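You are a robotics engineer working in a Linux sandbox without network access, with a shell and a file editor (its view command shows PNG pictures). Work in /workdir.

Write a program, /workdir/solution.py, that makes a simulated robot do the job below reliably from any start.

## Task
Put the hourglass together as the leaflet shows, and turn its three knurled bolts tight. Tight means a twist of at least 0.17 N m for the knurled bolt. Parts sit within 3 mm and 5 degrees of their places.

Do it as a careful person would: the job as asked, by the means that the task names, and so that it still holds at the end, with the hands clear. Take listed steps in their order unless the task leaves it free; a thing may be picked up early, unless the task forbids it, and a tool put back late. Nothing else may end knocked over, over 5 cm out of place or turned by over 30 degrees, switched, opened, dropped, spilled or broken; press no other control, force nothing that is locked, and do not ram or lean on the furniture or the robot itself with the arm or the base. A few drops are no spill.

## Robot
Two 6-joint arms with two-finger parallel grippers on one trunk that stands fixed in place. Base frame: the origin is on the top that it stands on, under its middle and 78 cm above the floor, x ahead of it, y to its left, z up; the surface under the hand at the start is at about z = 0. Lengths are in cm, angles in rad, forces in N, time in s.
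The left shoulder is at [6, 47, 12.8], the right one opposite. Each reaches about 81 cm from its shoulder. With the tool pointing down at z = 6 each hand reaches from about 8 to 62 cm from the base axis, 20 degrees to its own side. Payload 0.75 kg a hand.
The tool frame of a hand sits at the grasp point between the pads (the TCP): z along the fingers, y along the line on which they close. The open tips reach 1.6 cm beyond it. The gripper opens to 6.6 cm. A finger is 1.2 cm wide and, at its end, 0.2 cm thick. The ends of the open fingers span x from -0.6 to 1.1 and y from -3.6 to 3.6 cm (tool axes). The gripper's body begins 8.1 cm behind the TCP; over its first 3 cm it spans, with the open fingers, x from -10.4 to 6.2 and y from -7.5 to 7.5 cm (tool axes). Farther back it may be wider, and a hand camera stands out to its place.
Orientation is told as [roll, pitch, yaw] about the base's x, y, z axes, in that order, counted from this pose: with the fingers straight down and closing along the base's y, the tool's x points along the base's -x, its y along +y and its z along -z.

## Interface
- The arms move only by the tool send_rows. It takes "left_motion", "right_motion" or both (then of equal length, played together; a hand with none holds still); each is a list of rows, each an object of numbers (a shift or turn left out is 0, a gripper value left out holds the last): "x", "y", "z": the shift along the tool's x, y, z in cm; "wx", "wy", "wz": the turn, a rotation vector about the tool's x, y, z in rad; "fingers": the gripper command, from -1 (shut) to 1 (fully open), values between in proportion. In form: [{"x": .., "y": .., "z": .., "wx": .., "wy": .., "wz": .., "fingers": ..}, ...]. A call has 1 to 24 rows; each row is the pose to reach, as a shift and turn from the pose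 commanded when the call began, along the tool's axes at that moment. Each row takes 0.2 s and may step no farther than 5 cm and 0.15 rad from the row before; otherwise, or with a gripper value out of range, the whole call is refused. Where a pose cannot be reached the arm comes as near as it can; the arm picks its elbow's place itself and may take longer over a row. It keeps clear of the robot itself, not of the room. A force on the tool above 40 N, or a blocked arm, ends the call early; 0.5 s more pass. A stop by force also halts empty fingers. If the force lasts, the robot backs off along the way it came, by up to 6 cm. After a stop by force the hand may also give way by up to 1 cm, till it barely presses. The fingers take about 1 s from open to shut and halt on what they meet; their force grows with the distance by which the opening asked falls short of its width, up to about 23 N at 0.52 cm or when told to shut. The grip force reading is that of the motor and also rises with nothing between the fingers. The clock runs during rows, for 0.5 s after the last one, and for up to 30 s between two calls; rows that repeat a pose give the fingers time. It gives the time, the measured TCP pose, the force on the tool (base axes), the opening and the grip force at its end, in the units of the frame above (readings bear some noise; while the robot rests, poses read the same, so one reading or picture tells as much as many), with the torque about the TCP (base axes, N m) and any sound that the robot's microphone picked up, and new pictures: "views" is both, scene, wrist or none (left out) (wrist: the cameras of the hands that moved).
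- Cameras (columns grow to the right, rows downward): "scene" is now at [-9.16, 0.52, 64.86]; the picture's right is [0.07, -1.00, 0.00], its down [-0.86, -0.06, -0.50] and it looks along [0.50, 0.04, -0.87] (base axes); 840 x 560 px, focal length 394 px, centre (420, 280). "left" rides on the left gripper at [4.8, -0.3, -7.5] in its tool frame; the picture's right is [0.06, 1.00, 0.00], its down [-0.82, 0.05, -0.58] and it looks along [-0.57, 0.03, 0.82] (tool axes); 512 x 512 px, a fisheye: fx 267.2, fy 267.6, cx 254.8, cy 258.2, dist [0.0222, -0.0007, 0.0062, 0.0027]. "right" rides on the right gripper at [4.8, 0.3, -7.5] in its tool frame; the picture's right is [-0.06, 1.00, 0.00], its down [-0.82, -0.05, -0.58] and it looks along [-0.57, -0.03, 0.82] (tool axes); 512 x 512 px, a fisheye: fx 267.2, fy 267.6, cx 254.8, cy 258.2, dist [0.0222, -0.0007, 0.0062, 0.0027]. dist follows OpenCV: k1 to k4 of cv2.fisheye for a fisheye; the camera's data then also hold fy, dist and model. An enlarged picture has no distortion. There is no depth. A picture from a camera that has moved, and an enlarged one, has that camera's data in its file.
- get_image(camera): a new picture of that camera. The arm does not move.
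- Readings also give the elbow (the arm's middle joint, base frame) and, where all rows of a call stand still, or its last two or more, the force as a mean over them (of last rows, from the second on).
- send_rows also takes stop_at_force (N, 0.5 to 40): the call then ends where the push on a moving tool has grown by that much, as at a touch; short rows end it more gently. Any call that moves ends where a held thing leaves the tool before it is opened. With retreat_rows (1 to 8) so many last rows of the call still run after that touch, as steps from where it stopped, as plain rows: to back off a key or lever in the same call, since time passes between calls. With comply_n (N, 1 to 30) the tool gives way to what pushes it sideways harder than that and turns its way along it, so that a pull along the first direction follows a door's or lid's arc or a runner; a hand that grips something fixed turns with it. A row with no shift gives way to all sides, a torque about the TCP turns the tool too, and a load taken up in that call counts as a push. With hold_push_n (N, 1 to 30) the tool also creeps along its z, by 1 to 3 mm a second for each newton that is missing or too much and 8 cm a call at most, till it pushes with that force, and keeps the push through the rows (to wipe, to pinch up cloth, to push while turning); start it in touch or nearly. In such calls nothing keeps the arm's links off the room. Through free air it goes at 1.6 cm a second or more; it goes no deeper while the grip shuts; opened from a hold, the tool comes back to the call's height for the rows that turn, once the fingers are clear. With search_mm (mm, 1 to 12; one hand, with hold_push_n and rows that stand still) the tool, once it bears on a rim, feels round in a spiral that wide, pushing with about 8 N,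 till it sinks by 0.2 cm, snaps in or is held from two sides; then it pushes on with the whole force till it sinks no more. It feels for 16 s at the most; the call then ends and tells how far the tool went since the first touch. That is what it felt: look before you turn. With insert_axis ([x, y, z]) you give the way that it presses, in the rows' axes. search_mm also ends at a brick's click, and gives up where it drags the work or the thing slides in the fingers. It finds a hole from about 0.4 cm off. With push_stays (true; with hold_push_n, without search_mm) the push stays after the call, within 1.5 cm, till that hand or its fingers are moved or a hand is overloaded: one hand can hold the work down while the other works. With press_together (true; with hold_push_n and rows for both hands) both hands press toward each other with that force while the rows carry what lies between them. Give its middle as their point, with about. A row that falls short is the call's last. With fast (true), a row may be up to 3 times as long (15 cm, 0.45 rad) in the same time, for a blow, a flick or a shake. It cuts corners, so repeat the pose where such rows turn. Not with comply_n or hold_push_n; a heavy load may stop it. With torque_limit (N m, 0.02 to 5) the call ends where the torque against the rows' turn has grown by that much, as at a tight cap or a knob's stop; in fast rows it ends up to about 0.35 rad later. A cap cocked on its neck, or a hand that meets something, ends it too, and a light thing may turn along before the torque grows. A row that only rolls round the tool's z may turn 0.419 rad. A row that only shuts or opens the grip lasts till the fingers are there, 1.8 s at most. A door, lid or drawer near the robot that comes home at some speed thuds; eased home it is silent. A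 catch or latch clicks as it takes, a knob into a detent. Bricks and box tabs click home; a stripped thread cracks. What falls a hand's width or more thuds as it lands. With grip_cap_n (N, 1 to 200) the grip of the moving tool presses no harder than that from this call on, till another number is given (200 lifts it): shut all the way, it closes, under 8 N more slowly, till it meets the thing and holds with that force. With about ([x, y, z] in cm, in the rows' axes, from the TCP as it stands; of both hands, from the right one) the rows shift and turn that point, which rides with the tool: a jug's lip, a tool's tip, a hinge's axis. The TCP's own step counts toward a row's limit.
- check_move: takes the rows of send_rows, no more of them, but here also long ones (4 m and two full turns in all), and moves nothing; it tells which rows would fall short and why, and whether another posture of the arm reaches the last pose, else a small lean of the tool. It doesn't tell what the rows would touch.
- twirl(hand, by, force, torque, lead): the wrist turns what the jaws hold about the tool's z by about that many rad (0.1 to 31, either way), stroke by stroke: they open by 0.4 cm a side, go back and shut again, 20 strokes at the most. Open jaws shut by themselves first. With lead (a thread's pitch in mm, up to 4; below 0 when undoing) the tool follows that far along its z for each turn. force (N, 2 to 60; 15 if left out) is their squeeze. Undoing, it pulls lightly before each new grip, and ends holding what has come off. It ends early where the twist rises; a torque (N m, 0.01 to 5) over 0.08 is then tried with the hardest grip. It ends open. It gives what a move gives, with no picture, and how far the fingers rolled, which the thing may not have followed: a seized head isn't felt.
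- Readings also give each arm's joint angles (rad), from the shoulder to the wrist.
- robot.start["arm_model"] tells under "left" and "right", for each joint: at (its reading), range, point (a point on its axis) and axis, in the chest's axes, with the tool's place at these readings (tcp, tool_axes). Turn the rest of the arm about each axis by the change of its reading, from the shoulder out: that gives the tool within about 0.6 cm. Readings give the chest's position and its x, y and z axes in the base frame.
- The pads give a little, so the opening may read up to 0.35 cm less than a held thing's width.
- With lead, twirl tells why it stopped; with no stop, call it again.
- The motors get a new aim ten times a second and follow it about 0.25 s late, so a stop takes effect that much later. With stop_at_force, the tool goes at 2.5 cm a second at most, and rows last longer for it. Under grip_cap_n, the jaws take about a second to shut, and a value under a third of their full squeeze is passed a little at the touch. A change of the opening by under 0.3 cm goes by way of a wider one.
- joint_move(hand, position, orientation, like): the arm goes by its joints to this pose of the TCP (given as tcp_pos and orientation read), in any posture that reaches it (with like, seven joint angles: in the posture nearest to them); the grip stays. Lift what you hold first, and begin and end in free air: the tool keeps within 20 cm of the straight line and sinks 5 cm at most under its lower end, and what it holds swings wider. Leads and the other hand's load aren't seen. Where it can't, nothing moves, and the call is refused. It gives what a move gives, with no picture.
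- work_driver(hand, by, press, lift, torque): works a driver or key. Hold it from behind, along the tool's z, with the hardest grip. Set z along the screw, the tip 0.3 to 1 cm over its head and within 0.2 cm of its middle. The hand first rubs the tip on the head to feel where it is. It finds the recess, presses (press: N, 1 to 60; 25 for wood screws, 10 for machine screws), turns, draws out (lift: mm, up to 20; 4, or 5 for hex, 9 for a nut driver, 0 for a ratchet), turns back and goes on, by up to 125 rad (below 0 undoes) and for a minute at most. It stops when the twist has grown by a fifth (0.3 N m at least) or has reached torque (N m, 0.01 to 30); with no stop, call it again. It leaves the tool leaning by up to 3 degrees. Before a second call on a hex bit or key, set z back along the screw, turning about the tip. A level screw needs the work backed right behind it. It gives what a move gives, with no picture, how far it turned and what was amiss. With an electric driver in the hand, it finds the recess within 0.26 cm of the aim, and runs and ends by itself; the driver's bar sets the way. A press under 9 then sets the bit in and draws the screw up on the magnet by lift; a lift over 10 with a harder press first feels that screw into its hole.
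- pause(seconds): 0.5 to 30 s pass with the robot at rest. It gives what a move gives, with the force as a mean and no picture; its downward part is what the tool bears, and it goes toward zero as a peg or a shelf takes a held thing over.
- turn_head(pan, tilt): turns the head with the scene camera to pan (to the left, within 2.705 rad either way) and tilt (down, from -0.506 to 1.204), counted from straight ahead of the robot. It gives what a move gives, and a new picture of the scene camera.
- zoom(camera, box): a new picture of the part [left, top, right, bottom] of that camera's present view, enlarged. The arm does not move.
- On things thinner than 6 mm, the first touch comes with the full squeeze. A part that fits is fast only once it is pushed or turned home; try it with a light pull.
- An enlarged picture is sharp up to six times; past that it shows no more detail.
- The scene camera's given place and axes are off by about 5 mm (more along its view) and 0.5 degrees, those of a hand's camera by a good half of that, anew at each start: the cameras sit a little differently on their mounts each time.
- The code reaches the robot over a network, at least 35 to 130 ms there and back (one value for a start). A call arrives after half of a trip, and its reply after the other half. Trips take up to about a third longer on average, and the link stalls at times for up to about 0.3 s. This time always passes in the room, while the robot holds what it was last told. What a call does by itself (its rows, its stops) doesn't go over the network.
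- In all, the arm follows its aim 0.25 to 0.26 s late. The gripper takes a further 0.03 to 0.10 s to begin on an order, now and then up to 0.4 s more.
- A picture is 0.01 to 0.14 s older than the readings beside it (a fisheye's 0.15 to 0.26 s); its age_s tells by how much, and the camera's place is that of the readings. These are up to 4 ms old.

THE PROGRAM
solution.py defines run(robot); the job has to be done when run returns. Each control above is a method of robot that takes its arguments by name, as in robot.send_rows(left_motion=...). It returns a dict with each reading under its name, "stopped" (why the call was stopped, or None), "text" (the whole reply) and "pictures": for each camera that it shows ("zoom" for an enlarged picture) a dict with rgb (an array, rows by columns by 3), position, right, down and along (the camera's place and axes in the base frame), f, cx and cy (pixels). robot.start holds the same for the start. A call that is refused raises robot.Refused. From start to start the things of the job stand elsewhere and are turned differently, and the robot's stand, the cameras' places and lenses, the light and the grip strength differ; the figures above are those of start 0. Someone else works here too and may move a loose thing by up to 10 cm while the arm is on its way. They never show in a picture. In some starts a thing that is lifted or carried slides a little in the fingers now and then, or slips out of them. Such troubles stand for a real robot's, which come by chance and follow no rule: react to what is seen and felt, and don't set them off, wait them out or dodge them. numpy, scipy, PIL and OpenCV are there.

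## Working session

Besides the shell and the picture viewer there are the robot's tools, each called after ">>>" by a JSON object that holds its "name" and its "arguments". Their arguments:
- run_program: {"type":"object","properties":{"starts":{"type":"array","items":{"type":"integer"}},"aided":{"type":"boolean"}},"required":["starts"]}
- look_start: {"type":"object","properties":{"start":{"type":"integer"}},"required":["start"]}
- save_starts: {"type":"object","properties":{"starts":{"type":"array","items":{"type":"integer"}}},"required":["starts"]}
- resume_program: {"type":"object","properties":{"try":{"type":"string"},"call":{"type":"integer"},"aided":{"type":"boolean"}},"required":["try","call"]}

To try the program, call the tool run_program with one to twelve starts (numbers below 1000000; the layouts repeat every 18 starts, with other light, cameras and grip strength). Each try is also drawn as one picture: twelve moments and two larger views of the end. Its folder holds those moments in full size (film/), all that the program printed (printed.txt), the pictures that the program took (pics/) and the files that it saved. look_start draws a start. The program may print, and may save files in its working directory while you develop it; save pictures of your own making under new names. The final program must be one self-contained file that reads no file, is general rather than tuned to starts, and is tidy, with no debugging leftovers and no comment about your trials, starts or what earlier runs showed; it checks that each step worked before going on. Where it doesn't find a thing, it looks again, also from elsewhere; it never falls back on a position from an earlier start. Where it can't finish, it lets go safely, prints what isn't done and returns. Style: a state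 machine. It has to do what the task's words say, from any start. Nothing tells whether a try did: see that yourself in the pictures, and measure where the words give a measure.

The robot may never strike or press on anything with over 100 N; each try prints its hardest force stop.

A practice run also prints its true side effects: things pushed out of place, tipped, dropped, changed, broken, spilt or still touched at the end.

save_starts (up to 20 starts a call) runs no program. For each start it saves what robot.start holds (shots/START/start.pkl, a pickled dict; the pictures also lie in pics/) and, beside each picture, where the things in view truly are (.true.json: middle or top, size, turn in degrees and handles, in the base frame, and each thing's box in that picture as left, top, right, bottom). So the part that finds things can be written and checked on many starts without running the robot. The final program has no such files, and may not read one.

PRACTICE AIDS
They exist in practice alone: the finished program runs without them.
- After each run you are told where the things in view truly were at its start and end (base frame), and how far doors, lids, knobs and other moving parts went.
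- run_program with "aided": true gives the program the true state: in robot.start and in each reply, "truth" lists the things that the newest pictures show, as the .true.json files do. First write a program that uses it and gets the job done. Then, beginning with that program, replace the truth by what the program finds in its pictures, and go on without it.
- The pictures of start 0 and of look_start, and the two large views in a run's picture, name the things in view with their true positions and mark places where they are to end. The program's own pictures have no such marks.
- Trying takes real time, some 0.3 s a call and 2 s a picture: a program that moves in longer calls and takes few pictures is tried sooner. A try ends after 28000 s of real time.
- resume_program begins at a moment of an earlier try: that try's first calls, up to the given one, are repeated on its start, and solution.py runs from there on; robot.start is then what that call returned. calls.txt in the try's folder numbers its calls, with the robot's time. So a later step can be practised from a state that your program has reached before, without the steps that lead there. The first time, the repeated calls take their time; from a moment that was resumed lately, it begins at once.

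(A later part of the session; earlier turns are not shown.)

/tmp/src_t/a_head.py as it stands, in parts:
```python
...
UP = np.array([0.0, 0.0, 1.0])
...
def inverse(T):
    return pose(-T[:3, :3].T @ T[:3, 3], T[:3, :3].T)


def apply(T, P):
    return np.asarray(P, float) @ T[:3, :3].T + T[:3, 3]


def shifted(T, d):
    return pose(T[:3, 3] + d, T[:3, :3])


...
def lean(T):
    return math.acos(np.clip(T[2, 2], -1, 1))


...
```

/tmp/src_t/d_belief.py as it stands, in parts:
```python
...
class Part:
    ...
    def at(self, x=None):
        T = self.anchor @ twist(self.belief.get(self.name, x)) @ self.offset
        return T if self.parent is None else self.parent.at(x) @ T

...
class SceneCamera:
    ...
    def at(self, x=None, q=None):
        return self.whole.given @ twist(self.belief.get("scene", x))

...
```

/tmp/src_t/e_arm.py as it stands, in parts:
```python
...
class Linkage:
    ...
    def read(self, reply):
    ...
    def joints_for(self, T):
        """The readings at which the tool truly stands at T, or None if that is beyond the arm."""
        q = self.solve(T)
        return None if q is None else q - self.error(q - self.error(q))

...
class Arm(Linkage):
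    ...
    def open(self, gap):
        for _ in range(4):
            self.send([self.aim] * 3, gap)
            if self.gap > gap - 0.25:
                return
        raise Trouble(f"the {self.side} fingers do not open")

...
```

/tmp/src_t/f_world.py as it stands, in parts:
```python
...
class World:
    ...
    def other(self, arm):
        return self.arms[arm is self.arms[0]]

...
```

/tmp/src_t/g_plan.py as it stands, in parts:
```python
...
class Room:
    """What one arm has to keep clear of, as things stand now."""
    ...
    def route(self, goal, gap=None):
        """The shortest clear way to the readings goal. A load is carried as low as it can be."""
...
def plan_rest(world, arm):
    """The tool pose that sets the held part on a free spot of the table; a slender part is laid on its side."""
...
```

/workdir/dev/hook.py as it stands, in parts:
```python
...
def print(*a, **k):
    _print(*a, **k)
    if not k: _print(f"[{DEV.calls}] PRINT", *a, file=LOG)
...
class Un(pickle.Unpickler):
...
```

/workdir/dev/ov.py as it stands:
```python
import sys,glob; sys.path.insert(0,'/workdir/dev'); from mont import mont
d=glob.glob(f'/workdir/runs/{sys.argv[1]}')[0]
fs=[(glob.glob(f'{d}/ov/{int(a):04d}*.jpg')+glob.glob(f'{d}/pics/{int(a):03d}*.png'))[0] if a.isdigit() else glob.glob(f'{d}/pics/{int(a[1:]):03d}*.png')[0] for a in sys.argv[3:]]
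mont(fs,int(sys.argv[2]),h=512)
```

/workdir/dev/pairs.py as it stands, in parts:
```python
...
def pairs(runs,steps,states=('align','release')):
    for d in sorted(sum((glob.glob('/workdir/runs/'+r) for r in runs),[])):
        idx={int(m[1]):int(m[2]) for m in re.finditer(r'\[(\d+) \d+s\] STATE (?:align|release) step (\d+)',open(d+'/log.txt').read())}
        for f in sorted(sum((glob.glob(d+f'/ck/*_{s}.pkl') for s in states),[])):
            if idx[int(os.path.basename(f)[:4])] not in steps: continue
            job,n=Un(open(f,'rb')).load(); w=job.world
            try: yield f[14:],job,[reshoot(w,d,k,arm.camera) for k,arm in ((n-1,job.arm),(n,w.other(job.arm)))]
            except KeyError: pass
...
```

```bash
cd /workdir; awk '/^\[4[3-9][0-9] |^\[5[01][0-9] /' runs/024_start35/log.txt | grep -v "see . base.*True n [0-9]* sup 0.[89]" | cut -c1-170 | sed 's/daim \[[^]]*\] dq \[[^]]*\]//' | head -120
```

```text
[430 573s]   inch l want [0.  0.  0.3] got [ 0.03  0.06 -0.02]  F 0.7 off 0.173 h -0.13
[431 574s]   inch l want [0.  0.  0.3] got [-0.09  0.18  0.01]  F -2.0 off 0.244 h -0.12
[432 576s]   inch l want [0.  0.  0.3] got [-0.02  0.08  0.22]  F -2.1 off 0.297 h 0.10
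[433 577s]   inch l want [0.  0.  0.3] got [ 0.08 -0.11  0.05]  F 0.5 off 0.175 h 0.15
[434 577s]   see l base 1: True n 21 sup 1.00 sur 0.3 dbt 2.3 off [ 0.01  0.02 -0.01] [ 0.001 -0.     0.   ] (wide 1.00)
[434 577s]   see l pillar 2: hidden
[435 577s]   see r pillar 2: True n 88 sup 0.97 sur 0.7 dbt 2.0 off [0.02 0.01 0.01] [-0.001 -0.003  0.   ] 
[435 577s]   MISS [-0.161 -0.007  0.869] lean [ 0.018 -0.01 ]  True
[435 577s] STATE centre step 5 cpu 45 left pillar 2
[436 579s]   inch l want [0.16 0.01 0.03] got [ 0.06 -0.04 -0.04]  F 0.1 off 0.111 h 0.12
[437 580s]   inch l want [0.1  0.05 0.08] got [ 0.21  0.11 -0.02]  F 0.7 off 0.125 h 0.10
[438 582s]   inch l want [-0.11 -0.05  0.1 ] got [-0.07 -0.01  0.03]  F 0.2 off 0.056 h 0.13
[439 582s]   see l pillar 2: True n 17 sup 0.47 sur 0.5 dbt 1.8 off [-0.   -0.03  0.01] [0.001 0.    0.   ] (wide 1.00)
[440 582s]   see r pillar 2: True n 88 sup 0.97 sur 0.6 dbt 1.8 off [-0.    0.02  0.02] [-0.    -0.001  0.   ] 
[440 582s]   MISS [-0.01   0.039  0.866] lean [ 0.014 -0.011]  True
[440 582s] STATE enter step 5 cpu 46 left pillar 2
[441 584s]   inch l want [ 0.01 -0.04 -0.25] got [ 0.09 -0.07  0.  ]  F -0.9 off 0.090 h 0.17
[442 585s]   inch l want [-0.08  0.03 -0.25] got [-0.06  0.02 -0.21]  F 1.7 off 0.026 h -0.04
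[443 587s]   inch l want [-0.02  0.01 -0.25] got [-0.05  0.07 -0.05]  F -0.4 off 0.062 h -0.09
[444 588s]   inch l want [ 0.02 -0.06 -0.25] got [ 0.06 -0.11 -0.  ]  F 1.5 off 0.063 h -0.09
[445 590s]   inch l want [-0.04  0.05 -0.25] got [ 0.    0.04 -0.01]  F 6.1 off 0.039 h -0.11
[446 590s]   see l pillar 2: hidden
[447 590s]   see r pillar 2: True n 81 sup 0.93 sur 1.0 dbt 2.0 off [-0.01  0.   -0.03] [0.001 0.004 0.   ] 
[447 590s]   MISS [-0.011 -0.005  0.576] lean [ 0.016 -0.014]  True
[447 590s] STATE peck step 5 cpu 46 left pillar 2
[448 591s]   inch l want [0.  0.  0.3] got [ 0.    0.02 -0.  ]  F -0.6 off 0.016 h -0.12
[449 593s]   inch l want [0.  0.  0.3] got [-0.02  0.08  0.03]  F 0.6 off 0.096 h -0.10
[450 594s]   inch l want [0.  0.  0.3] got [-0.05  0.09  0.02]  F -1.0 off 0.196 h -0.08
[451 596s]   inch l want [0.  0.  0.3] got [-0.01  0.01  0.07]  F 1.1 off 0.209 h -0.01
[452 597s]   inch l want [0.  0.  0.3] got [0.01 0.   0.03]  F -1.3 off 0.207 h 0.02
[453 597s]   see l base 1: True n 21 sup 1.00 sur 0.4 dbt 2.4 off [ 0.02  0.02 -0.02] [ 0.001 -0.     0.   ] (wide 1.00)
[453 597s]   see l pillar 2: hidden
[454 597s]   see r pillar 2: True n 89 sup 0.91 sur 0.7 dbt 2.0 off [-0.01  0.03  0.02] [0.002 0.001 0.   ] 
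[454 597s]   MISS [-0.06   0.218  0.75 ] lean [ 0.016 -0.021]  True
[454 597s] STATE centre step 5 cpu 47 left pillar 2
[455 599s]   inch l want [ 0.06 -0.22  0.15] got [ 0.07 -0.15  0.27]  F 1.1 off 0.071 h 0.32
[456 599s]   see l pillar 2: False n 19 sup 0.37 sur 0.2 dbt 1.4 off [-0.   -0.01  0.  ] [ 0. -0.  0.] (wide 1.00)
[457 599s]   see r pillar 2: True n 87 sup 0.95 sur 0.7 dbt 1.7 off [-0.01  0.02  0.02] [-0.001  0.002  0.   ] 
[457 599s]   MISS [-0.013  0.087  1.047] lean [ 0.014 -0.014]  True
[458 601s]   inch l want [ 0.01 -0.09 -0.15] got [ 0.02 -0.2   0.11]  F 0.4 off 0.118 h 0.46
[459 602s]   inch l want [-0.01  0.12 -0.26] got [ 0.03  0.03 -0.11]  F 0.5 off 0.093 h 0.35
[460 604s]   inch l want [-0.03  0.09 -0.15] got [-0.11  0.25 -0.1 ]  F -0.6 off 0.185 h 0.25
[461 605s]   inch l want [ 0.08 -0.17 -0.05] got [ 0.11 -0.13  0.04]  F -0.1 off 0.045 h 0.29
[462 605s]   see l pillar 2: False n 18 sup 0.28 sur 0.6 dbt 1.4 off [-0.01 -0.02  0.  ] [0.001 0.    0.   ] (wide 0.94)
[463 605s]   see r pillar 2: True n 87 sup 0.94 sur 0.6 dbt 1.9 off [ 0.02 -0.   -0.02] [-0.001 -0.001  0.   ] 
[463 605s]   MISS [-0.01  -0.006  0.98 ] lean [ 0.014 -0.011]  True
[463 605s] STATE enter step 5 cpu 48 left pillar 2
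[464 607s]   inch l want [ 0.01  0.01 -0.25] got [ 0.15 -0.19  0.01]  F 0.9 off 0.246 h 0.29
[465 609s]   inch l want [-0.14  0.2  -0.  ] got [-0.14  0.23 -0.22]  F 1.1 off 0.032 h 0.06
[466 610s]   inch l want [-0.   -0.03 -0.25] got [ 0.03 -0.02 -0.1 ]  F -1.6 off 0.041 h -0.04
[467 612s]   inch l want [-0.04 -0.01 -0.25] got [-0.02  0.01 -0.1 ]  F 5.1 off 0.030 h -0.14
[468 613s]   inch l want [-0.02 -0.02 -0.25] got [ 0.05 -0.1   0.  ]  F 6.3 off 0.106 h -0.14
[469 614s]   inch l want [-0.07  0.08 -0.25] got [-0.04 -0.11  0.  ]  F 9.1 off 0.190 h -0.14
[470 614s]   see l pillar 2: False n 19 sup 0.11 sur 0.1 dbt 1.5 off [-0. -0.  0.] [ 0. -0.  0.] (wide 1.00)
[471 614s]   see r pillar 2: True n 81 sup 0.90 sur 2.6 dbt 2.0 off [-0.07  0.06  0.  ] [0.005 0.012 0.   ] 
[471 614s]   MISS [-0.004 -0.046  0.576] lean [ 0.021 -0.022]  True
[471 614s] STATE peck step 5 cpu 49 left pillar 2
[472 616s]   inch l want [0.  0.  0.3] got [-0.12  0.21  0.01]  F -0.2 off 0.202 h -0.12
[473 618s]   inch l want [0.  0.  0.3] got [ 0.02 -0.05 -0.  ]  F -1.2 off 0.146 h -0.12
[474 619s]   inch l want [0.  0.  0.3] got [-0.07  0.15  0.13]  F -0.6 off 0.305 h 0.01
[475 621s]   inch l want [0.  0.  0.3] got [ 0.03 -0.04  0.04]  F 0.5 off 0.254 h 0.05
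[476 622s]   inch l want [0.  0.  0.3] got [-0.08  0.18 -0.03]  F -0.7 off 0.455 h 0.01
[477 622s]   see l pillar 2: hidden
[478 622s]   see r pillar 2: True n 89 sup 0.88 sur 0.9 dbt 2.0 off [0.02 0.02 0.03] [ 0.001 -0.002  0.   ] 
[478 622s]   MISS [-0.209  0.347  0.761] lean [ 0.025 -0.033]  True
[478 622s] STATE centre step 5 cpu 49 left pillar 2
[479 624s]   inch l want [ 0.21 -0.35  0.14] got [ 0.21 -0.35  0.18]  F 1.1 off 0.003 h 0.24
[480 624s]   see l pillar 2: False n 20 sup 0.35 sur 0.8 dbt 1.6 off [-0.02 -0.03  0.  ] [ 0.001 -0.     0.   ] (wide 1.00)
[481 624s]   see r pillar 2: True n 87 sup 0.93 sur 1.0 dbt 1.8 off [0.   0.03 0.03] [0.001 0.    0.   ] 
[481 624s]   MISS [-0.006  0.025  0.962] lean [ 0.016 -0.021]  True
[481 624s] STATE enter step 5 cpu 50 left pillar 2
[482 626s]   inch l want [ 0.   -0.02 -0.25] got [ 0.16 -0.17 -0.04]  F 1.6 off 0.210 h 0.23
[483 628s]   inch l want [-0.15  0.14 -0.  ] got [-0.21  0.21 -0.14]  F 0.0 off 0.088 h 0.08
[484 629s]   inch l want [ 0.06 -0.07 -0.25] got [ 0.04 -0.    0.03]  F -1.4 off 0.066 h 0.12
[485 630s]   inch l want [ 0.02 -0.06 -0.25] got [ 0.09 -0.09 -0.04]  F -1.0 off 0.079 h 0.07
[486 632s]   inch l want [-0.07  0.03 -0.25] got [-0.   -0.09 -0.02]  F 1.7 off 0.136 h 0.05
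[487 632s]   see l pillar 2: False n 25 sup 0.08 sur 0.2 dbt 1.6 off [-0.01 -0.01  0.  ] [ 0.001 -0.     0.   ] (wide 0.79)
[488 632s]   see r pillar 2: True n 89 sup 0.92 sur 0.4 dbt 2.0 off [ 0.01 -0.   -0.02] [ 0.001 -0.    -0.   ] 
[488 632s]   MISS [ 0.015 -0.129  0.739] lean [ 0.016 -0.018]  True
[488 632s] STATE peck step 5 cpu 51 left pillar 2
[489 634s]   inch l want [0.  0.  0.3] got [-0.07  0.11 -0.01]  F -1.0 off 0.060 h 0.03
[490 635s]   inch l want [0.  0.  0.3] got [-0.08  0.11  0.14]  F -1.3 off 0.170 h 0.16
[491 635s]   see l pillar 2: False n 28 sup 0.21 sur 0.2 dbt 1.6 off [0.01 0.   0.  ] [-0.  0. -0.] (wide 1.00)
[492 635s]   see r pillar 2: True n 87 sup 0.97 sur 1.1 dbt 1.9 off [-0.    0.04  0.04] [ 0.002 -0.001  0.   ] 
[492 635s]   MISS [-0.092  0.114  0.902] lean [ 0.018 -0.025]  True
[492 635s] STATE centre step 5 cpu 51 left pillar 2
[493 638s]   inch l want [ 0.09 -0.11 -0.  ] got [ 0.   -0.14  0.22]  F -1.1 off 0.089 h 0.42
[494 639s]   inch l want [ 0.09  0.02 -0.22] got [ 0.27 -0.03 -0.32]  F -2.9 off 0.196 h 0.10
[495 640s]   inch l want [-0.19  0.05  0.1 ] got [-0.23  0.04  0.07]  F 1.1 off 0.043 h 0.17
[496 640s]   see l pillar 2: False n 30 sup 0.13 sur 0.3 dbt 1.7 off [ 0.01  0.01 -0.  ] [-0.001  0.    -0.   ] (wide 1.00)
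[497 640s]   see r pillar 2: True n 87 sup 0.93 sur 0.3 dbt 1.9 off [ 0.01  0.01 -0.  ] [-0.    -0.001  0.   ] 
[497 640s]   MISS [-0.041 -0.049  0.882] lean [ 0.017 -0.02 ]  True
[497 640s] STATE enter step 5 cpu 52 left pillar 2
[498 642s]   inch l want [ 0.04  0.05 -0.25] got [ 0.11 -0.08 -0.09]  F 0.9 off 0.147 h 0.09
[499 644s]   inch l want [-0.07  0.13 -0.25] got [-0.06  0.1  -0.12]  F 0.9 off 0.035 h -0.03
[500 645s]   inch l want [-0.    0.03 -0.25] got [ 0.    0.02 -0.05]  F 3.2 off 0.020 h -0.08
[501 647s]   inch l want [-0.01  0.02 -0.25] got [-0.03 -0.23 -0.05]  F 8.9 off 0.251 h -0.13
[502 648s]   inch l want [ 0.02  0.25 -0.25] got [-0.04  0.16  0.  ]  F 4.2 off 0.112 h -0.12
[503 648s]   see l base 1: hidden
[503 648s]   see l pillar 2: False n 25 sup 0.15 sur 0.5 dbt 1.7 off [-0.01 -0.02  0.  ] [ 0.001 -0.     0.   ] (wide 0.50)
[504 648s]   see r pillar 2: True n 81 sup 0.94 sur 0.6 dbt 2.9 off [-0.02  0.04  0.  ] [0.001 0.002 0.   ] 
[504 648s]   MISS [-0.031 -0.049  0.575] lean [ 0.02  -0.022]  True
[504 648s] STATE peck step 5 cpu 53 left pillar 2
[505 650s]   inch l want [0.  0.  0.3] got [-0.02  0.23 -0.01]  F -0.9 off 0.187 h -0.13
[506 652s]   inch l want [0.  0.  0.3] got [-0.02  0.15  0.01]  F -1.6 off 0.335 h -0.12
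[507 653s]   inch l want [0.  0.  0.3] got [ 0.16 -0.    0.  ]  F 0.2 off 0.335 h -0.11
[508 654s]   inch l want [0.  0.  0.3] got [-0.12  0.13  0.12]  F -2.6 off 0.455 h 0.01
[509 656s]   inch l want [0.  0.  0.3] got [ 0.05 -0.03 -0.01]  F 1.2 off 0.425 h -0.01
[510 656s]   see l base 1: True n 21 sup 1.00 sur 0.5 dbt 2.6 off [ 0.02  0.04 -0.02] [ 0.001 -0.     0.   ] (wide 1.00)
[510 656s]   see l pillar 2: False n 22 sup 0.32 sur 0.3 dbt 1.8 off [-0.   -0.01  0.  ] [ 0.001 -0.     0.   ] (wide 0.32)
[511 656s]   see r pillar 2: True n 89 sup 0.89 sur 1.3 dbt 2.1 off [0.04 0.01 0.02] [-0.    -0.006  0.   ] 
[511 656s]   MISS [0.028 0.331 0.733] lean [ 0.013 -0.03 ]  True
[511 656s] STATE centre step 5 cpu 54 left pillar 2
[512 658s]   inch l want [-0.03 -0.33  0.17] got [-0.14 -0.2   0.11]  F -1.9 off 0.177 h 0.15
[513 659s]   inch l want [ 0.11 -0.13  0.05] got [ 0.06 -0.06  0.14]  F -0.7 off 0.090 h 0.28
[514 661s]   inch l want [ 0.05 -0.07 -0.08] got [ 0.17 -0.16 -0.2 ]  F 1.6 off 0.143 h 0.09
[515 662s]   inch l want [-0.12  0.08  0.11] got [-0.19  0.16  0.14]  F -1.4 off 0.107 h 0.22
[516 664s]   inch l want [ 0.07 -0.08 -0.02] got [ 0.09 -0.08  0.18]  F -2.4 off 0.022 h 0.40
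[517 665s]   inch l want [-0.02 -0.   -0.2 ] got [ 0.09 -0.2  -0.09]  F 0.6 off 0.224 h 0.31
[518 666s]   inch l want [-0.11  0.2  -0.11] got [-0.18  0.3  -0.1 ]  F -1.5 off 0.130 h 0.21
```

```bash
cd /workdir; grep -n "STATE\|grasp\|TROUBLE" runs/024_start35/log.txt | awk '/step 5|grasp|TROUB/' | head -12 | cut -c1-150; python3 dev/ov.py 024_start35 2 446 447 470 471
```

```text
112:[30 60s]   grasp right cork ring 1 tool z [ 0.05  0.19 -0.98] q [ 1.31  0.34  1.83 -0.    0.8  -0.04]
212:[92 141s]   grasp left sand glass 1 tool z [-0.08 -0.29 -0.95] q [ 0.13 -0.47  2.44  0.24  1.26 -1.87]
279:[136 205s]   grasp left cork ring 2 tool z [ 0.21 -0.21 -0.96] q [ 0.6   0.13  2.19  0.04  0.54 -0.34]
357:[175 258s]   grasp left pillar 3 tool z [ 0.09 -0.33 -0.94] q [ 1.3  -0.49  2.42 -0.07  0.87 -0.07]
422:[213 313s]   grasp left pillar 1 tool z [ 0.19 -0.3  -0.94] q [ 1.14 -0.38  2.35 -0.12  0.83  0.06]
486:[251 368s]   grasp left pillar 2 tool z [ 0.17 -0.29 -0.94] q [ 0.94 -0.24  2.21 -0.02  0.84 -0.19]
487:[251 368s] STATE approach step 5 cpu 30 left pillar 2
495:[259 385s] STATE grip step 5 cpu 31 left pillar 2
498:[261 390s] STATE carry step 5 cpu 31 left pillar 2
507:[268 404s] STATE align step 5 cpu 32 left pillar 2
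514:[271 407s] STATE centre step 5 cpu 33 left pillar 2
541:[288 424s] STATE enter step 5 cpu 34 left pillar 2
```

View /tmp/a.png

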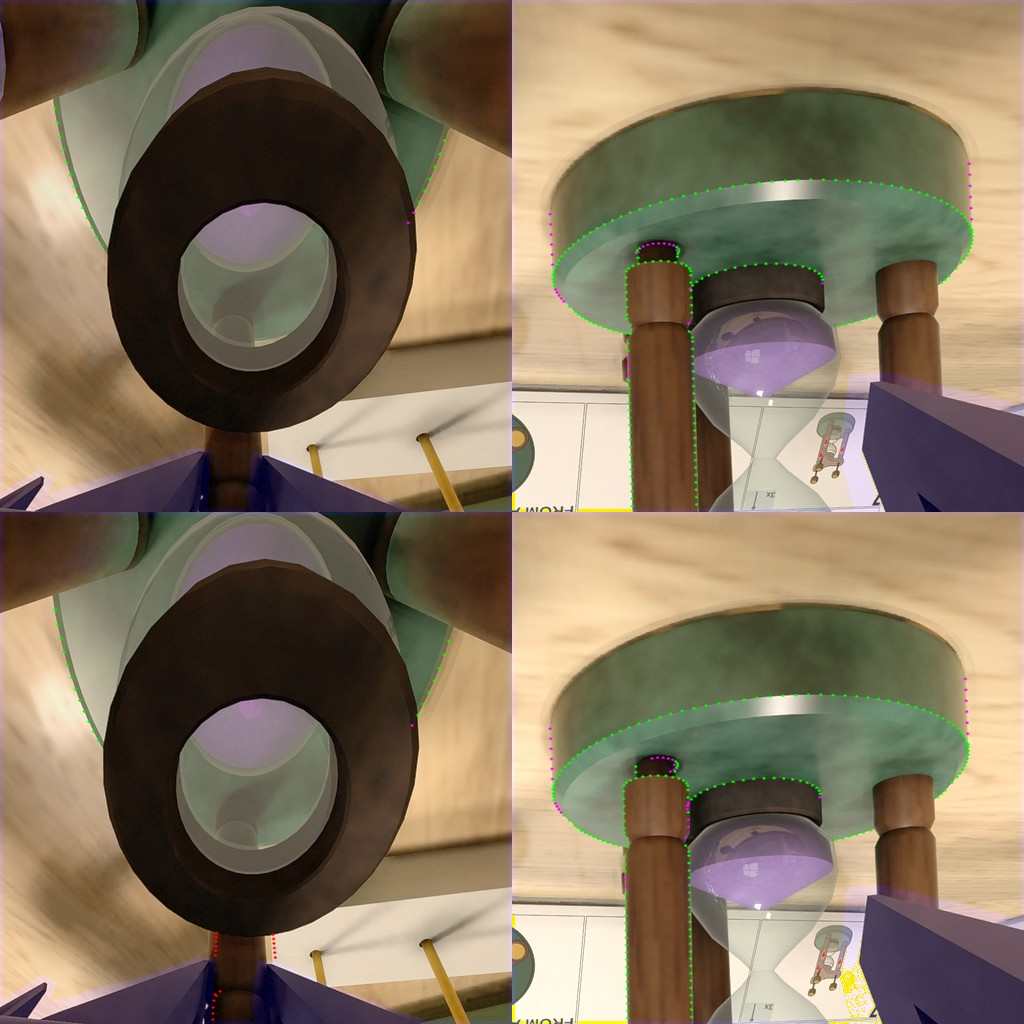

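```bash
cd /workdir; cat /tmp/o1.txt /tmp/o2.txt; ls /tmp/n_*.pkl; cat > dev/t_rest.py <<'E'
exec(open('/workdir/dev/pairs.py').read())
import time
for f in sorted(sum((glob.glob('/workdir/runs/'+a) for a in sys.argv[1:]),[])):
    job,n=Un(open(f,'rb')).load(); w,arm=job.world,job.arm
    if arm.load is None: continue
    arm.q=arm.home; w.other(arm).q=w.other(arm).home; t=time.time()
    try:
        T=plan_rest(w,arm); P=T@inverse(arm.at())@arm.load.at(); path=Room(w,arm).route(arm.joints_for(shifted(T,3*UP)))
        print(f[14:],arm.load.name,arm.side,'tool z',T[:3,2].round(2),'x',T[:3,0].round(2),'mid',apply(P,arm.load.kind.middle).round(1),'lean %.2f'%lean(P),'q',arm.joints_for(T).round(2),'route',path and len(path),'%.1fs'%(time.time()-t))
    except Trouble as e: print(f[14:],arm.load.name,e,'%.1fs'%(time.time()-t))
E
OMP_NUM_THREADS=1 python3 dev/t_rest.py '024_start28/ck/*carry.pkl' 024_start22/ck/0461_choose.pkl
```

```text
024_start22/ck/0461_choose.pkl pillar 3 no free spot for the pillar 0.4s
024_start28/ck/0041_carry.pkl cork ring 1 left tool z [ 0.2  -0.21 -0.96] x [-0.65  0.7  -0.29] mid [39.  12.   0.8] lean 0.00 q [ 0.84  0.4   1.76 -0.04  0.67 -0.04] route 19 0.7s
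024_start28/ck/0080_carry.pkl sand glass 1 left tool z [ 0.2  -0.22 -0.96] x [-0.64  0.71 -0.29] mid [39.  12.   5.6] lean 0.00 q [ 0.84  0.27  1.62 -0.05  0.94 -0.05] route 17 0.8s
024_start28/ck/0125_carry.pkl cork ring 2 left tool z [ 0.06 -0.29 -0.95] x [-0.18  0.94 -0.3 ] mid [14.   2.   0.8] lean 0.00 q [ 1.42  0.33  1.87 -0.06  0.62  0.  ] route 23 0.7s
024_start28/ck/0165_carry.pkl pillar 1 no free spot for the pillar 0.6s
024_start28/ck/0204_carry.pkl pillar 2 no free spot for the pillar 0.7s
024_start28/ck/0242_carry.pkl pillar 3 no free spot for the pillar 0.4s
024_start28/ck/0283_carry.pkl top plate 1 left tool z [ 0.2  -0.22 -0.95] x [-0.66  0.69 -0.3 ] mid [44.   7.   0.6] lean 0.00 q [ 0.84  0.52  1.58 -0.04  0.72 -0.02] route 19 0.4s
024_start28/ck/0327_carry.pkl knurled bolt 2 no free spot for the knurled bolt 0.5s
024_start28/ck/0370_carry.pkl knurled bolt 3 no free spot for the knurled bolt 0.5s
024_start28/ck/0420_carry.pkl knurled bolt 1 no free spot for the knurled bolt 0.5sls: cannot access '/tmp/n_*.pkl': No such file or directory
```

```bash
cd /workdir; grep -H "TROUBLE" runs/02[234]_start*/log.txt | grep -v "024_start22\|no free" | sed 's/runs.//; s/.log.txt//' | cut -c1-150; for s in 18 20; do echo == $s; grep -n "TROUBLE\|NEWPOS\|STATE choose\|STATE grip\|STATE recover\|shut\|grasp" runs/024_start$s/log.txt | cut -c1-160 | awk '/step [0-9]/{k=$0} {print}' | grep -B4 -A6 "TROUBLE" | head -70; done
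```

```text
022_start1:[146 217s] TROUBLE the pillar is not where it was
022_start1:[307 478s] TROUBLE the right arm stopped short: out of reach
022_start1:[309 480s] TROUBLE the right arm stopped short: out of reach
022_start1:[311 482s] TROUBLE the right arm stopped short: out of reach
022_start1:[317 497s] TROUBLE the right arm stopped short: stopped in row 11 (right hand): the force on the tool passed its limit at 40 N (the reading
022_start1:[321 509s] TROUBLE the right arm stopped short: stopped in row 13 (right hand): the force on the tool passed its limit at 40 N (the reading
022_start1:[322 510s] TROUBLE the right arm cannot reach
022_start1:[323 511s] TROUBLE the right arm cannot reach
022_start1:[325 514s] TROUBLE the left arm stopped short: stopped in row 7 (left hand): the arm was blocked (hand on the other arm); the commanded pos
022_start2:[72 122s] TROUBLE the right arm stopped short: stopped in row 18 (right hand): the force on the tool passed its limit at 53 N (the readings
022_start3:[93 157s] TROUBLE the right arm stopped short: stopped in row 8 (right hand): the arm was blocked (hand on the other arm); the commanded po
022_start3:[95 161s] TROUBLE the right arm stopped short: stopped in row 10 (right hand): the force on the tool passed its limit at 45 N (the readings
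022_start3:[98 167s] TROUBLE the right arm stopped short: stopped in row 7 (right hand): the force on the tool passed its limit at 40 N (the readings 
022_start3:[101 173s] TROUBLE the right arm stopped short: stopped in row 7 (right hand): the force on the tool passed its limit at 40 N (the readings
022_start3:[222 395s] TROUBLE the left arm stopped short: stopped in row 5 (left hand): the force on the tool passed its limit at 42 N (the readings a
022_start3:[258 475s] TROUBLE no way to take the cork ring to its place
022_start3:[290 548s] TROUBLE no way to take the cork ring to its place
022_start3:[320 616s] TROUBLE no way to take the cork ring to its place
022_start3:[350 684s] TROUBLE no way to take the cork ring to its place
022_start3:[380 752s] TROUBLE no way to take the cork ring to its place
022_start3:[410 819s] TROUBLE no way to take the cork ring to its place
022_start5:[112 168s] TROUBLE the sand glass does not sit in its place
022_start5:[327 515s] TROUBLE the right arm stopped short: stopped in row 16 (right hand): the arm was blocked (hand on the other arm); the commanded 
022_start5:[477 749s] TROUBLE the knurled bolt does not sit in its place
022_start5:[713 1152s] TROUBLE the bolt's head is not to be seen
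022_start5:[749 1266s] TROUBLE the cork ring is not where it was
022_start5:[784 1365s] TROUBLE the cork ring is not where it was
022_start5:[815 1433s] TROUBLE no clear way for the right arm
022_start5:[845 1566s] TROUBLE the cork ring is not where it was
022_start5:[880 1667s] TROUBLE the cork ring is not where it was
022_start5:[912 1742s] TROUBLE no clear way for the right arm
022_start7:[288 407s] TROUBLE the right arm stopped short: out of reach
023_start1:[77 134s] TROUBLE the fingers did not close on the sand glass
023_start10:[450 684s] TROUBLE the right arm did not get where it was sent
023_start10:[520 811s] TROUBLE the right arm cannot reach
023_start10:[815 1292s] TROUBLE the bolt's head is not to be seen
023_start6:[500 744s] TROUBLE no knurled bolt is to be seen
024_start18:[83 148s] TROUBLE the left arm stopped short: stopped in row 8 (left hand): the held thing left the tool; the commanded pose is now the me
024_start18:[127 241s] TROUBLE the fingers did not close on the sand glass
024_start18:[169 330s] TROUBLE the fingers did not close on the sand glass
024_start18:[211 418s] TROUBLE the fingers did not close on the sand glass
024_start18:[467 813s] TROUBLE the right arm stopped short: stopped in row 9 (right hand): the held thing left the tool; the commanded pose is now the
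024_start20:[487 754s] TROUBLE the right arm stopped short: stopped in row 11 (right hand): the held thing left the tool; the commanded pose is now th
024_start23:[372 506s] TROUBLE the left arm did not get where it was sent
024_start25:[87 153s] TROUBLE the fingers did not close on the sand glass
024_start29:[115 192s] TROUBLE the cork ring is not where it was
024_start35:[708 871s] TROUBLE the pillar does not go in
== 18
182:[72 124s] STATE choose step 0 cpu 12 left cork ring 1
183:[73 124s]   grasp left sand glass 1 tool z [ 0.29 -0.08 -0.96] q [ 1.24 -0.51  2.45 -0.19  1.07  1.13]
192:[81 143s] STATE grip step 1 cpu 13 left sand glass 1
193:[82 145s]   shut l -> 2.26 f 32.8 shift [ 0.22 -0.04  0.24]
196:[83 148s] TROUBLE the left arm stopped short: stopped in row 8 (left hand): the held thing left the tool; the commanded pose is now the measured one
198:[83 148s] STATE recover step 1 cpu 13 left sand glass 1
314:[117 219s] STATE choose step 1 cpu 23 left sand glass 1
315:[118 219s]   grasp left sand glass 1 tool z [ 0.3  -0.01 -0.96] q [ 1.27 -0.45  2.42 -0.23  1.13  1.43]
323:[124 237s] STATE grip step 1 cpu 24 left sand glass 1
324:[127 241s]   shut l -> 3.42 f 32.4 shift [ 0.14 -0.08  0.05]
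325:[127 241s] TROUBLE the fingers did not close on the sand glass
327:[127 241s] STATE recover step 1 cpu 24 left sand glass 1
443:[159 313s] STATE choose step 1 cpu 29 left sand glass 1
444:[160 313s]   grasp left sand glass 1 tool z [ 0.29 -0.01 -0.96] q [ 1.27 -0.45  2.42 -0.22  1.13  1.42]
452:[166 326s] STATE grip step 1 cpu 30 left sand glass 1
453:[169 330s]   shut l -> 3.64 f 32.8 shift [ 0.15 -0.03  0.06]
454:[169 330s] TROUBLE the fingers did not close on the sand glass
456:[169 330s] STATE recover step 1 cpu 30 left sand glass 1
572:[201 402s] STATE choose step 1 cpu 35 left sand glass 1
573:[202 402s]   grasp left sand glass 1 tool z [ 0.29 -0.01 -0.96] q [ 1.27 -0.45  2.42 -0.22  1.13  1.42]
581:[208 414s] STATE grip step 1 cpu 36 left sand glass 1
582:[211 418s]   shut l -> 3.55 f 33.4 shift [ 0.09 -0.06  0.06]
583:[211 418s] TROUBLE the fingers did not close on the sand glass
585:[211 418s] STATE recover step 1 cpu 36 left sand glass 1
700:[243 490s] STATE choose step 1 cpu 42 left sand glass 1
701:[244 490s]   grasp left sand glass 1 tool z [ 0.29 -0.01 -0.96] q [ 1.27 -0.45  2.42 -0.22  1.13  1.42]
709:[250 504s] STATE grip step 1 cpu 43 left sand glass 1
710:[253 508s]   shut l -> 2.28 f 33.4 shift [0.23 0.02 0.26]
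758:[283 548s]   NEWPOS sand glass [28.3 -5.5  8. ] yaw -103.0 tilt 0
--
1048:[454 791s]   grasp right top plate 1 tool z [-0.06  0.29 -0.96] q [ 0.6   0.58  1.46  0.28  1.02 -1.3 ]
1057:[462 806s] STATE grip step 6 cpu 65 right top plate 1
1058:[463 808s]   shut r -> 2.95 f 33.1 shift [-0.01 -0.03 -0.01]
1062:[467 813s]   NEWPOS three-armed top plate [ 44.6 -11.8   0.6] yaw -52.0 tilt 0
1065:[467 813s] TROUBLE the right arm stopped short: stopped in row 9 (right hand): the held thing left the tool; the commanded pose is now the measured one
1067:[467 813s] STATE recover step 6 cpu 66 right top plate 1
1172:[502 886s] STATE choose step 6 cpu 77 right top plate 1
1173:[503 886s]   grasp right top plate 1 tool z [-0.02  0.19 -0.98] q [ 0.63  0.56  1.48  0.16  1.04 -1.13]
1181:[509 906s] STATE grip step 6 cpu 78 right top plate 1
1182:[510 908s]   shut r -> 2.91 f 33.3 shift [-0.02 -0.01 -0.02]
1320:[560 974s]   NEWPOS three-armed top plate [29.5 -5.3 14.8] yaw -87.0 tilt 0
== 20
962:[476 733s] STATE choose step 8 cpu 72 right knurled bolt 1
963:[477 733s]   grasp right knurled bolt 3 tool z [ 0.25  0.28 -0.93] q [ 0.77 -0.48  2.3   0.02  0.96 -0.04]
973:[485 750s] STATE grip step 9 cpu 73 right knurled bolt 3
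974:[486 752s]   shut r -> 2.4 f 23.1 shift [-0.04  0.02 -0.01]
977:[487 754s] TROUBLE the right arm stopped short: stopped in row 11 (right hand): the held thing left the tool; the commanded pose is now the measured one
979:[487 754s] STATE recover step 9 cpu 73 right knurled bolt 3
1087:[522 829s] STATE choose step 9 cpu 86 right knurled bolt 3
1088:[523 829s]   grasp right knurled bolt 3 tool z [ 0.22  0.33 -0.92] q [ 0.73 -0.51  2.32  0.12  0.95 -0.39]
1097:[530 849s] STATE grip step 9 cpu 87 right knurled bolt 3
1098:[531 851s]   shut r -> 2.38 f 22.7 shift [ 0.01 -0.02 -0.01]
1197:[567 907s]   NEWPOS knurled bolt [ 24.  -13.1   9.6] yaw -37.0 tilt 0
```

```bash
cd /workdir; sed -n '183,200p;315,326p;701,714p' runs/024_start18/log.txt | cut -c1-190; grep -n -B12 "did not close" runs/024_start25/log.txt runs/023_start1/log.txt | cut -c1-200 | sed 's/runs.//; s/.log.txt//'; grep -h "see . sand glass\|part sand" runs/024_start18/log.txt | head -14 | cut -c1-150;  python3 dev/ov.py 024_start18 3 76 78 80 121 123 249
```

```text
[73 124s]   grasp left sand glass 1 tool z [ 0.29 -0.08 -0.96] q [ 1.24 -0.51  2.45 -0.19  1.07  1.13]
[73 124s] STATE approach step 1 cpu 12 left sand glass 1
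[75 133s]   move r n=34 tip [ 27.98 -35.46  25.61] err [-0.06 -0.03  0.02] dq [ 2. -0. -1. -2.  4.  1.] F [-0.9  0.4 -1.9] gap 6.59 0.1
[76 139s]   move l n=20 tip [17.25 27.47 13.66] err [ 0.05 -0.11 -0.18] dq [ 1. 10. -1. -3. -4.  0.] F [ 1.4 -2.5  1.2] gap 4.22 0.0
[77 139s]   see l sand glass 1: True n 235 sup 0.70 sur 1.5 dbt 1.9 off [-0.08 -0.03 -0.02] [-0.005  0.004  0.001] (wide 0.69)
[78 141s]   move l n=2 tip [17.28 27.62 11.9 ] err [ 0.1   0.03 -0.12] dq [-4.  7. -1. -1. -0. -6.] F [-1.4  0.5  2.5] gap 4.22 0.1
[79 141s]   see l sand glass 1: True n 236 sup 0.72 sur 0.7 dbt 1.2 off [ 0.   -0.01 -0.03] [-0.     0.001  0.   ] 
[80 143s]   move l n=2 tip [17.21 27.57 10.41] err [ 0.01 -0.02 -0.04] dq [-1.  3. -0.  0. -1. -2.] F [0.3 1.  1.6] gap 4.22 0.1
[81 143s]   see l sand glass 1: True n 222 sup 0.78 sur 1.7 dbt 1.2 off [-0.02 -0.03 -0.06] [-0.002  0.001  0.   ] 
[81 143s] STATE grip step 1 cpu 13 left sand glass 1
[82 145s]   shut l -> 2.26 f 32.8 shift [ 0.22 -0.04  0.24]
[83 148s]   CALL send_rows {} -> stopped in row 8 (left hand): the held thing left the tool; the commanded pose is now the measured one | left joints allow a turn about the tool's z of: [4.0
[83 148s]   move l n=4 tip [17.47 27.5  13.13] err [ 0.03 -0.04 -0.03] dq [ 1.  5. -2. -3.  2.  5.] F [ 0.1 -0.1  0. ] gap 0.0 26.0
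[83 148s] TROUBLE the left arm stopped short: stopped in row 8 (left hand): the held thing left the tool; the commanded pose is now the measured one
[83] PRINT setback at the sand glass: the left arm stopped short: stopped in row 8 (left hand): the held thing left the tool; the commanded pose is now the measured one
[83 148s] STATE recover step 1 cpu 13 left sand glass 1
[84 149s]   open l -> 4.22 f 0.0 shift [-0.04 -0.01 -0.01]
[86 155s]   move l n=15 tip [28.99 36.91 25.75] err [ 0.05 -0.07 -0.03] dq [ 1.  2.  0.  1. -3.  5.] F [-1.5  0.1 -1.8] gap 4.22 0.1
[118 219s]   grasp left sand glass 1 tool z [ 0.3  -0.01 -0.96] q [ 1.27 -0.45  2.42 -0.23  1.13  1.43]
[118 219s] STATE approach step 1 cpu 23 left sand glass 1
[119 233s]   move l n=17 tip [17.16 27.51 13.71] err [-0.1   0.03 -0.04] dq [ 0.  2. -1.  4.  3. -3.] F [-0.8 -0.8  0.7] gap 4.21 0.1
[120 233s]   see l sand glass 1: True n 233 sup 0.72 sur 1.0 dbt 1.7 off [-0.05 -0.05 -0.01] [-0.001  0.004 -0.002] 
[121 235s]   move l n=2 tip [17.27 27.45 11.94] err [ 0.03 -0.04 -0.04] dq [-2.  2. -0.  1. -2. -1.] F [ 0.1 -0.6  0.6] gap 4.21 0.1
[122 235s]   see l sand glass 1: True n 231 sup 0.72 sur 1.4 dbt 1.2 off [ 0.01 -0.07 -0.  ] [-0.001  0.001 -0.001] 
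[123 237s]   move l n=2 tip [17.21 27.54 10.48] err [-0.05  0.07  0.06] dq [ 1. -7.  3.  1.  0. -2.] F [-0.4  0.8  1.5] gap 4.21 0.0
[124 237s]   see l sand glass 1: True n 226 sup 0.75 sur 0.9 dbt 1.2 off [ 0.03  0.02 -0.02] [ 0.001 -0.     0.001] 
[124 237s] STATE grip step 1 cpu 24 left sand glass 1
[127 241s]   shut l -> 3.42 f 32.4 shift [ 0.14 -0.08  0.05]
[127 241s] TROUBLE the fingers did not close on the sand glass
[127] PRINT setback at the sand glass: the fingers did not close on the sand glass
[244 490s]   grasp left sand glass 1 tool z [ 0.29 -0.01 -0.96] q [ 1.27 -0.45  2.42 -0.22  1.13  1.42]
[244 490s] STATE approach step 1 cpu 42 left sand glass 1
[245 500s]   move l n=17 tip [17.3  27.53 13.67] err [-0.01  0.01 -0.02] dq [-0. -1.  1.  1. -1.  0.] F [-1.5  0.9  0.5] gap 4.16 0.1
[246 500s]   see l sand glass 1: True n 233 sup 0.73 sur 0.9 dbt 1.5 off [-0.01 -0.07  0.02] [-0.003  0.001 -0.002] 
[247 502s]   move l n=2 tip [17.34 27.47 11.97] err [ 0.04 -0.02  0.01] dq [-1.  2. -2. -0.  1. -0.] F [0.6 0.1 1.1] gap 4.16 0.1
[248 502s]   see l sand glass 1: True n 232 sup 0.75 sur 1.0 dbt 1.1 off [ 0.   -0.05 -0.01] [-0.001  0.    -0.001] 
[249 504s]   move l n=2 tip [17.25 27.45 10.46] err [-0.06 -0.04  0.07] dq [ 2. -5.  1.  1. -3. -3.] F [ 0.3 -0.3  1.4] gap 4.16 0.0
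[250 504s]   see l sand glass 1: True n 224 sup 0.75 sur 1.3 dbt 1.2 off [ 0.02 -0.05 -0.02] [-0.001 -0.    -0.001] 
[250 504s] STATE grip step 1 cpu 43 left sand glass 1
[253 508s]   shut l -> 2.28 f 33.4 shift [0.23 0.02 0.26]
[254 510s]   move l n=4 tip [17.4  27.51 13.15] err [-0.08  0.03 -0.08] dq [ 0.  1.  1.  3.  1. -6.] F [-0.6 -2.3 -1.7] gap 2.28 32.5
[254 510s] STATE carry step 1 cpu 43 left sand glass 1
[255 510s]   see l sand glass 1: True n 205 sup 0.77 sur 2.1 dbt 4.0 off [ 0.14 -0.04 -0.01] [0.001 0.02  0.   ] 
[258 518s]   move l n=29 tip [28.76 -5.08 16.2 ] err [0.13 0.02 0.03] dq [  1.   3.  -8. -10.   5.   5.] F [-2.8  4.1 -1.9] gap 2.28 32.6
024_start25-178-[74 128s] STATE choose step 0 cpu 12 left cork ring 1
024_start25-179-[75 128s]   grasp left sand glass 1 tool z [-0.21 -0.21 -0.96] q [ 0.36 -0.47  2.44  0.27  1.3  -2.07]
024_start25-180-[75 128s] STATE approach step 1 cpu 13 left sand glass 1
024_start25-181-[77 137s]   move r n=33 tip [ 27.82 -35.62  25.85] err [ 0.06  0.01 -0.01] dq [-2.  1. -0.  2. -2.  2.] F [ 0.7  0.4 -0.1] gap 6.61 0.0
024_start25-182-[79 145s]   move l n=27 tip [20.2  36.28 13.52] err [ 0.23  0.04 -0.12] dq [-4. 11. -3. -2. -4. -0.] F [ 1.3 -0.5  0.1] gap 4.23 0.0
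024_start25-183-[80 145s]   see l sand glass 1: True n 233 sup 0.78 sur 1.2 dbt 2.0 off [0.08 0.02 0.05] [ 0.    -0.005 -0.   ] 
024_start25-184-[81 147s]   move l n=2 tip [20.04 36.32 11.81] err [ 0.07  0.06 -0.03] dq [-3.  8. -4. -2.  4.  0.] F [ 1.2 -0.5  0.8] gap 4.23 0.1
024_start25-185-[82 147s]   see l sand glass 1: True n 231 sup 0.80 sur 1.2 dbt 1.1 off [ 0.04 -0.    0.03] [ 0.    -0.004 -0.   ] 
024_start25-186-[83 149s]   move l n=2 tip [20.   36.26 10.16] err [ 0.04  0.01 -0.13] dq [ 1.  6.  0. -2. -3. -4.] F [ 0.5 -1.2  0.1] gap 4.23 0.1
024_start25-187-[84 149s]   see l sand glass 1: True n 219 sup 0.85 sur 1.2 dbt 1.2 off [ 0.05  0.01 -0.01] [ 0.001 -0.003 -0.   ] 
024_start25-188-[84 149s] STATE grip step 1 cpu 13 left sand glass 1
024_start25-189-[87 153s]   shut l -> 3.4 f 26.4 shift [ 0.06 -0.1   0.28]
024_start25:190:[87 153s] TROUBLE the fingers did not close on the sand glass
024_start25:191:[87] PRINT setback at the sand glass: the fingers did not close on the sand glass
--
023_start1-170-[67 116s] STATE choose step 0 cpu 13 left cork ring 1
023_start1-171-[68 116s]   grasp left sand glass 1 tool z [-0.15 -0.26 -0.96] q [ 0.63 -0.49  2.45  0.32  1.19 -1.59]
023_start1-172-[68 116s] STATE approach step 1 cpu 13 left sand glass 1
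023_start1-173-[69 122s]   move r n=17 tip [ 27.13 -36.17  25.52] err [-0.07 -0.07  0.05] dq [ 1. -4.  1. -3.  1.  4.] F [ 1.6 -0.2  1.6] gap 6.59 0.1
023_start1-174-[71 128s]   move l n=23 tip [18.47 30.53 13.56] err [ 0.09 -0.05 -0.09] dq [ 3.  5. -1. -3. -4.  9.] F [ 1.5 -1.2  0.6] gap 4.19 0.0
023_start1-175-[72 128s]   see l sand glass 1: True n 242 sup 0.71 sur 2.4 dbt 1.9 off [ 0.08 -0.17  0.2 ] [-0.006 -0.     0.   ] (wide 0.66)
023_start1-176-[73 131s]   move l n=2 tip [18.58 30.45 11.89] err [ 0.15 -0.03 -0.03] dq [-3.  5. -2. -0. -3.  2.] F [-0.5 -0.5  2.6] gap 4.19 0.1
023_start1-177-[74 131s]   see l sand glass 1: True n 242 sup 0.72 sur 1.2 dbt 1.1 off [ 0.   -0.03  0.06] [-0.002  0.001  0.   ] 
023_start1-178-[75 133s]   move l n=2 tip [18.41 30.43 10.26] err [-0.01 -0.05 -0.12] dq [-0.  8. -1.  3. -0. -5.] F [ 0.6 -1.4  1.3] gap 4.19 0.1
023_start1-179-[76 133s]   see l sand glass 1: True n 229 sup 0.76 sur 1.1 dbt 1.2 off [ 0.05 -0.03  0.04] [-0.001 -0.     0.   ] 
023_start1-180-[76 133s] STATE grip step 1 cpu 14 left sand glass 1
023_start1-181-[77 134s]   fingers l 0.00 -> 3.43 f 33.1 shift [ 0.   -0.09  0.11]
023_start1:182:[77 134s] TROUBLE the fingers did not close on the sand glass
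023_start1:183:[77] PRINT setback at the sand glass: the fingers did not close on the sand glass
[32 67s]   see l sand glass 1: hidden
[32 67s]   see l sand glass 1: hidden
[32 67s]   see l sand glass 1: hidden
[32 67s]   see l sand glass 1: hidden
[32 67s]   see l sand glass 1: hidden
[32 67s]   see r sand glass 1: True n 272 sup 0.79 sur 1.4 dbt 2.9 off [-0.17  0.33  0.35] [-0.     0.001  0.   ] 
[32 67s]   see r sand glass 1: True n 311 sup 0.77 sur 1.2 dbt 0.3 off [ 0.02  0.08 -0.13] [-0.001 -0.001  0.   ] 
[32 67s]   see r sand glass 1: True n 288 sup 0.78 sur 0.7 dbt 0.4 off [-0.   -0.02 -0.03] [-0.     0.001  0.   ] 
[32 67s]   see r sand glass 1: hidden
[32 67s]   see r sand glass 1: True n 321 sup 0.75 sur 1.8 dbt 0.3 off [-0.07 -0.   -0.14] [-0.002 -0.001  0.002] 
[32 67s]   see r sand glass 1: hidden
[32 67s]   see s sand glass 1: True n 252 sup 0.94 sur 2.2 dbt 0.8 off [-0.2   0.16  0.11] [0.002 0.001 0.003] 
[32 67s]   part sand glass 1 [17.3 27.6  5.7]
[77 139s]   see l sand glass 1: True n 235 sup 0.70 sur 1.5 dbt 1.9 off [-0.08 -0.03 -0.02] [-0.005  0.004  0.001] (wide 0.69)Traceback (most recent call last):
  File "/workdir/dev/ov.py", line 3, in <module>
    fs=[(glob.glob(f'{d}/ov/{int(a):04d}*.jpg')+glob.glob(f'{d}/pics/{int(a):03d}*.png'))[0] if a.isdigit() else glob.glob(f'{d}/pics/{int(a[1:]):03d}*.png')[0] for a in sys.argv[3:]]
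        ~~~~~~~~~~~~~~~~~~~~~~~~~~~~~~~~~~~~~~~~~~~~~~~~~~~~~~~~~~~~~~~~~~~~~~~~~~~~~~~~~^^^
IndexError: list index out of range
```

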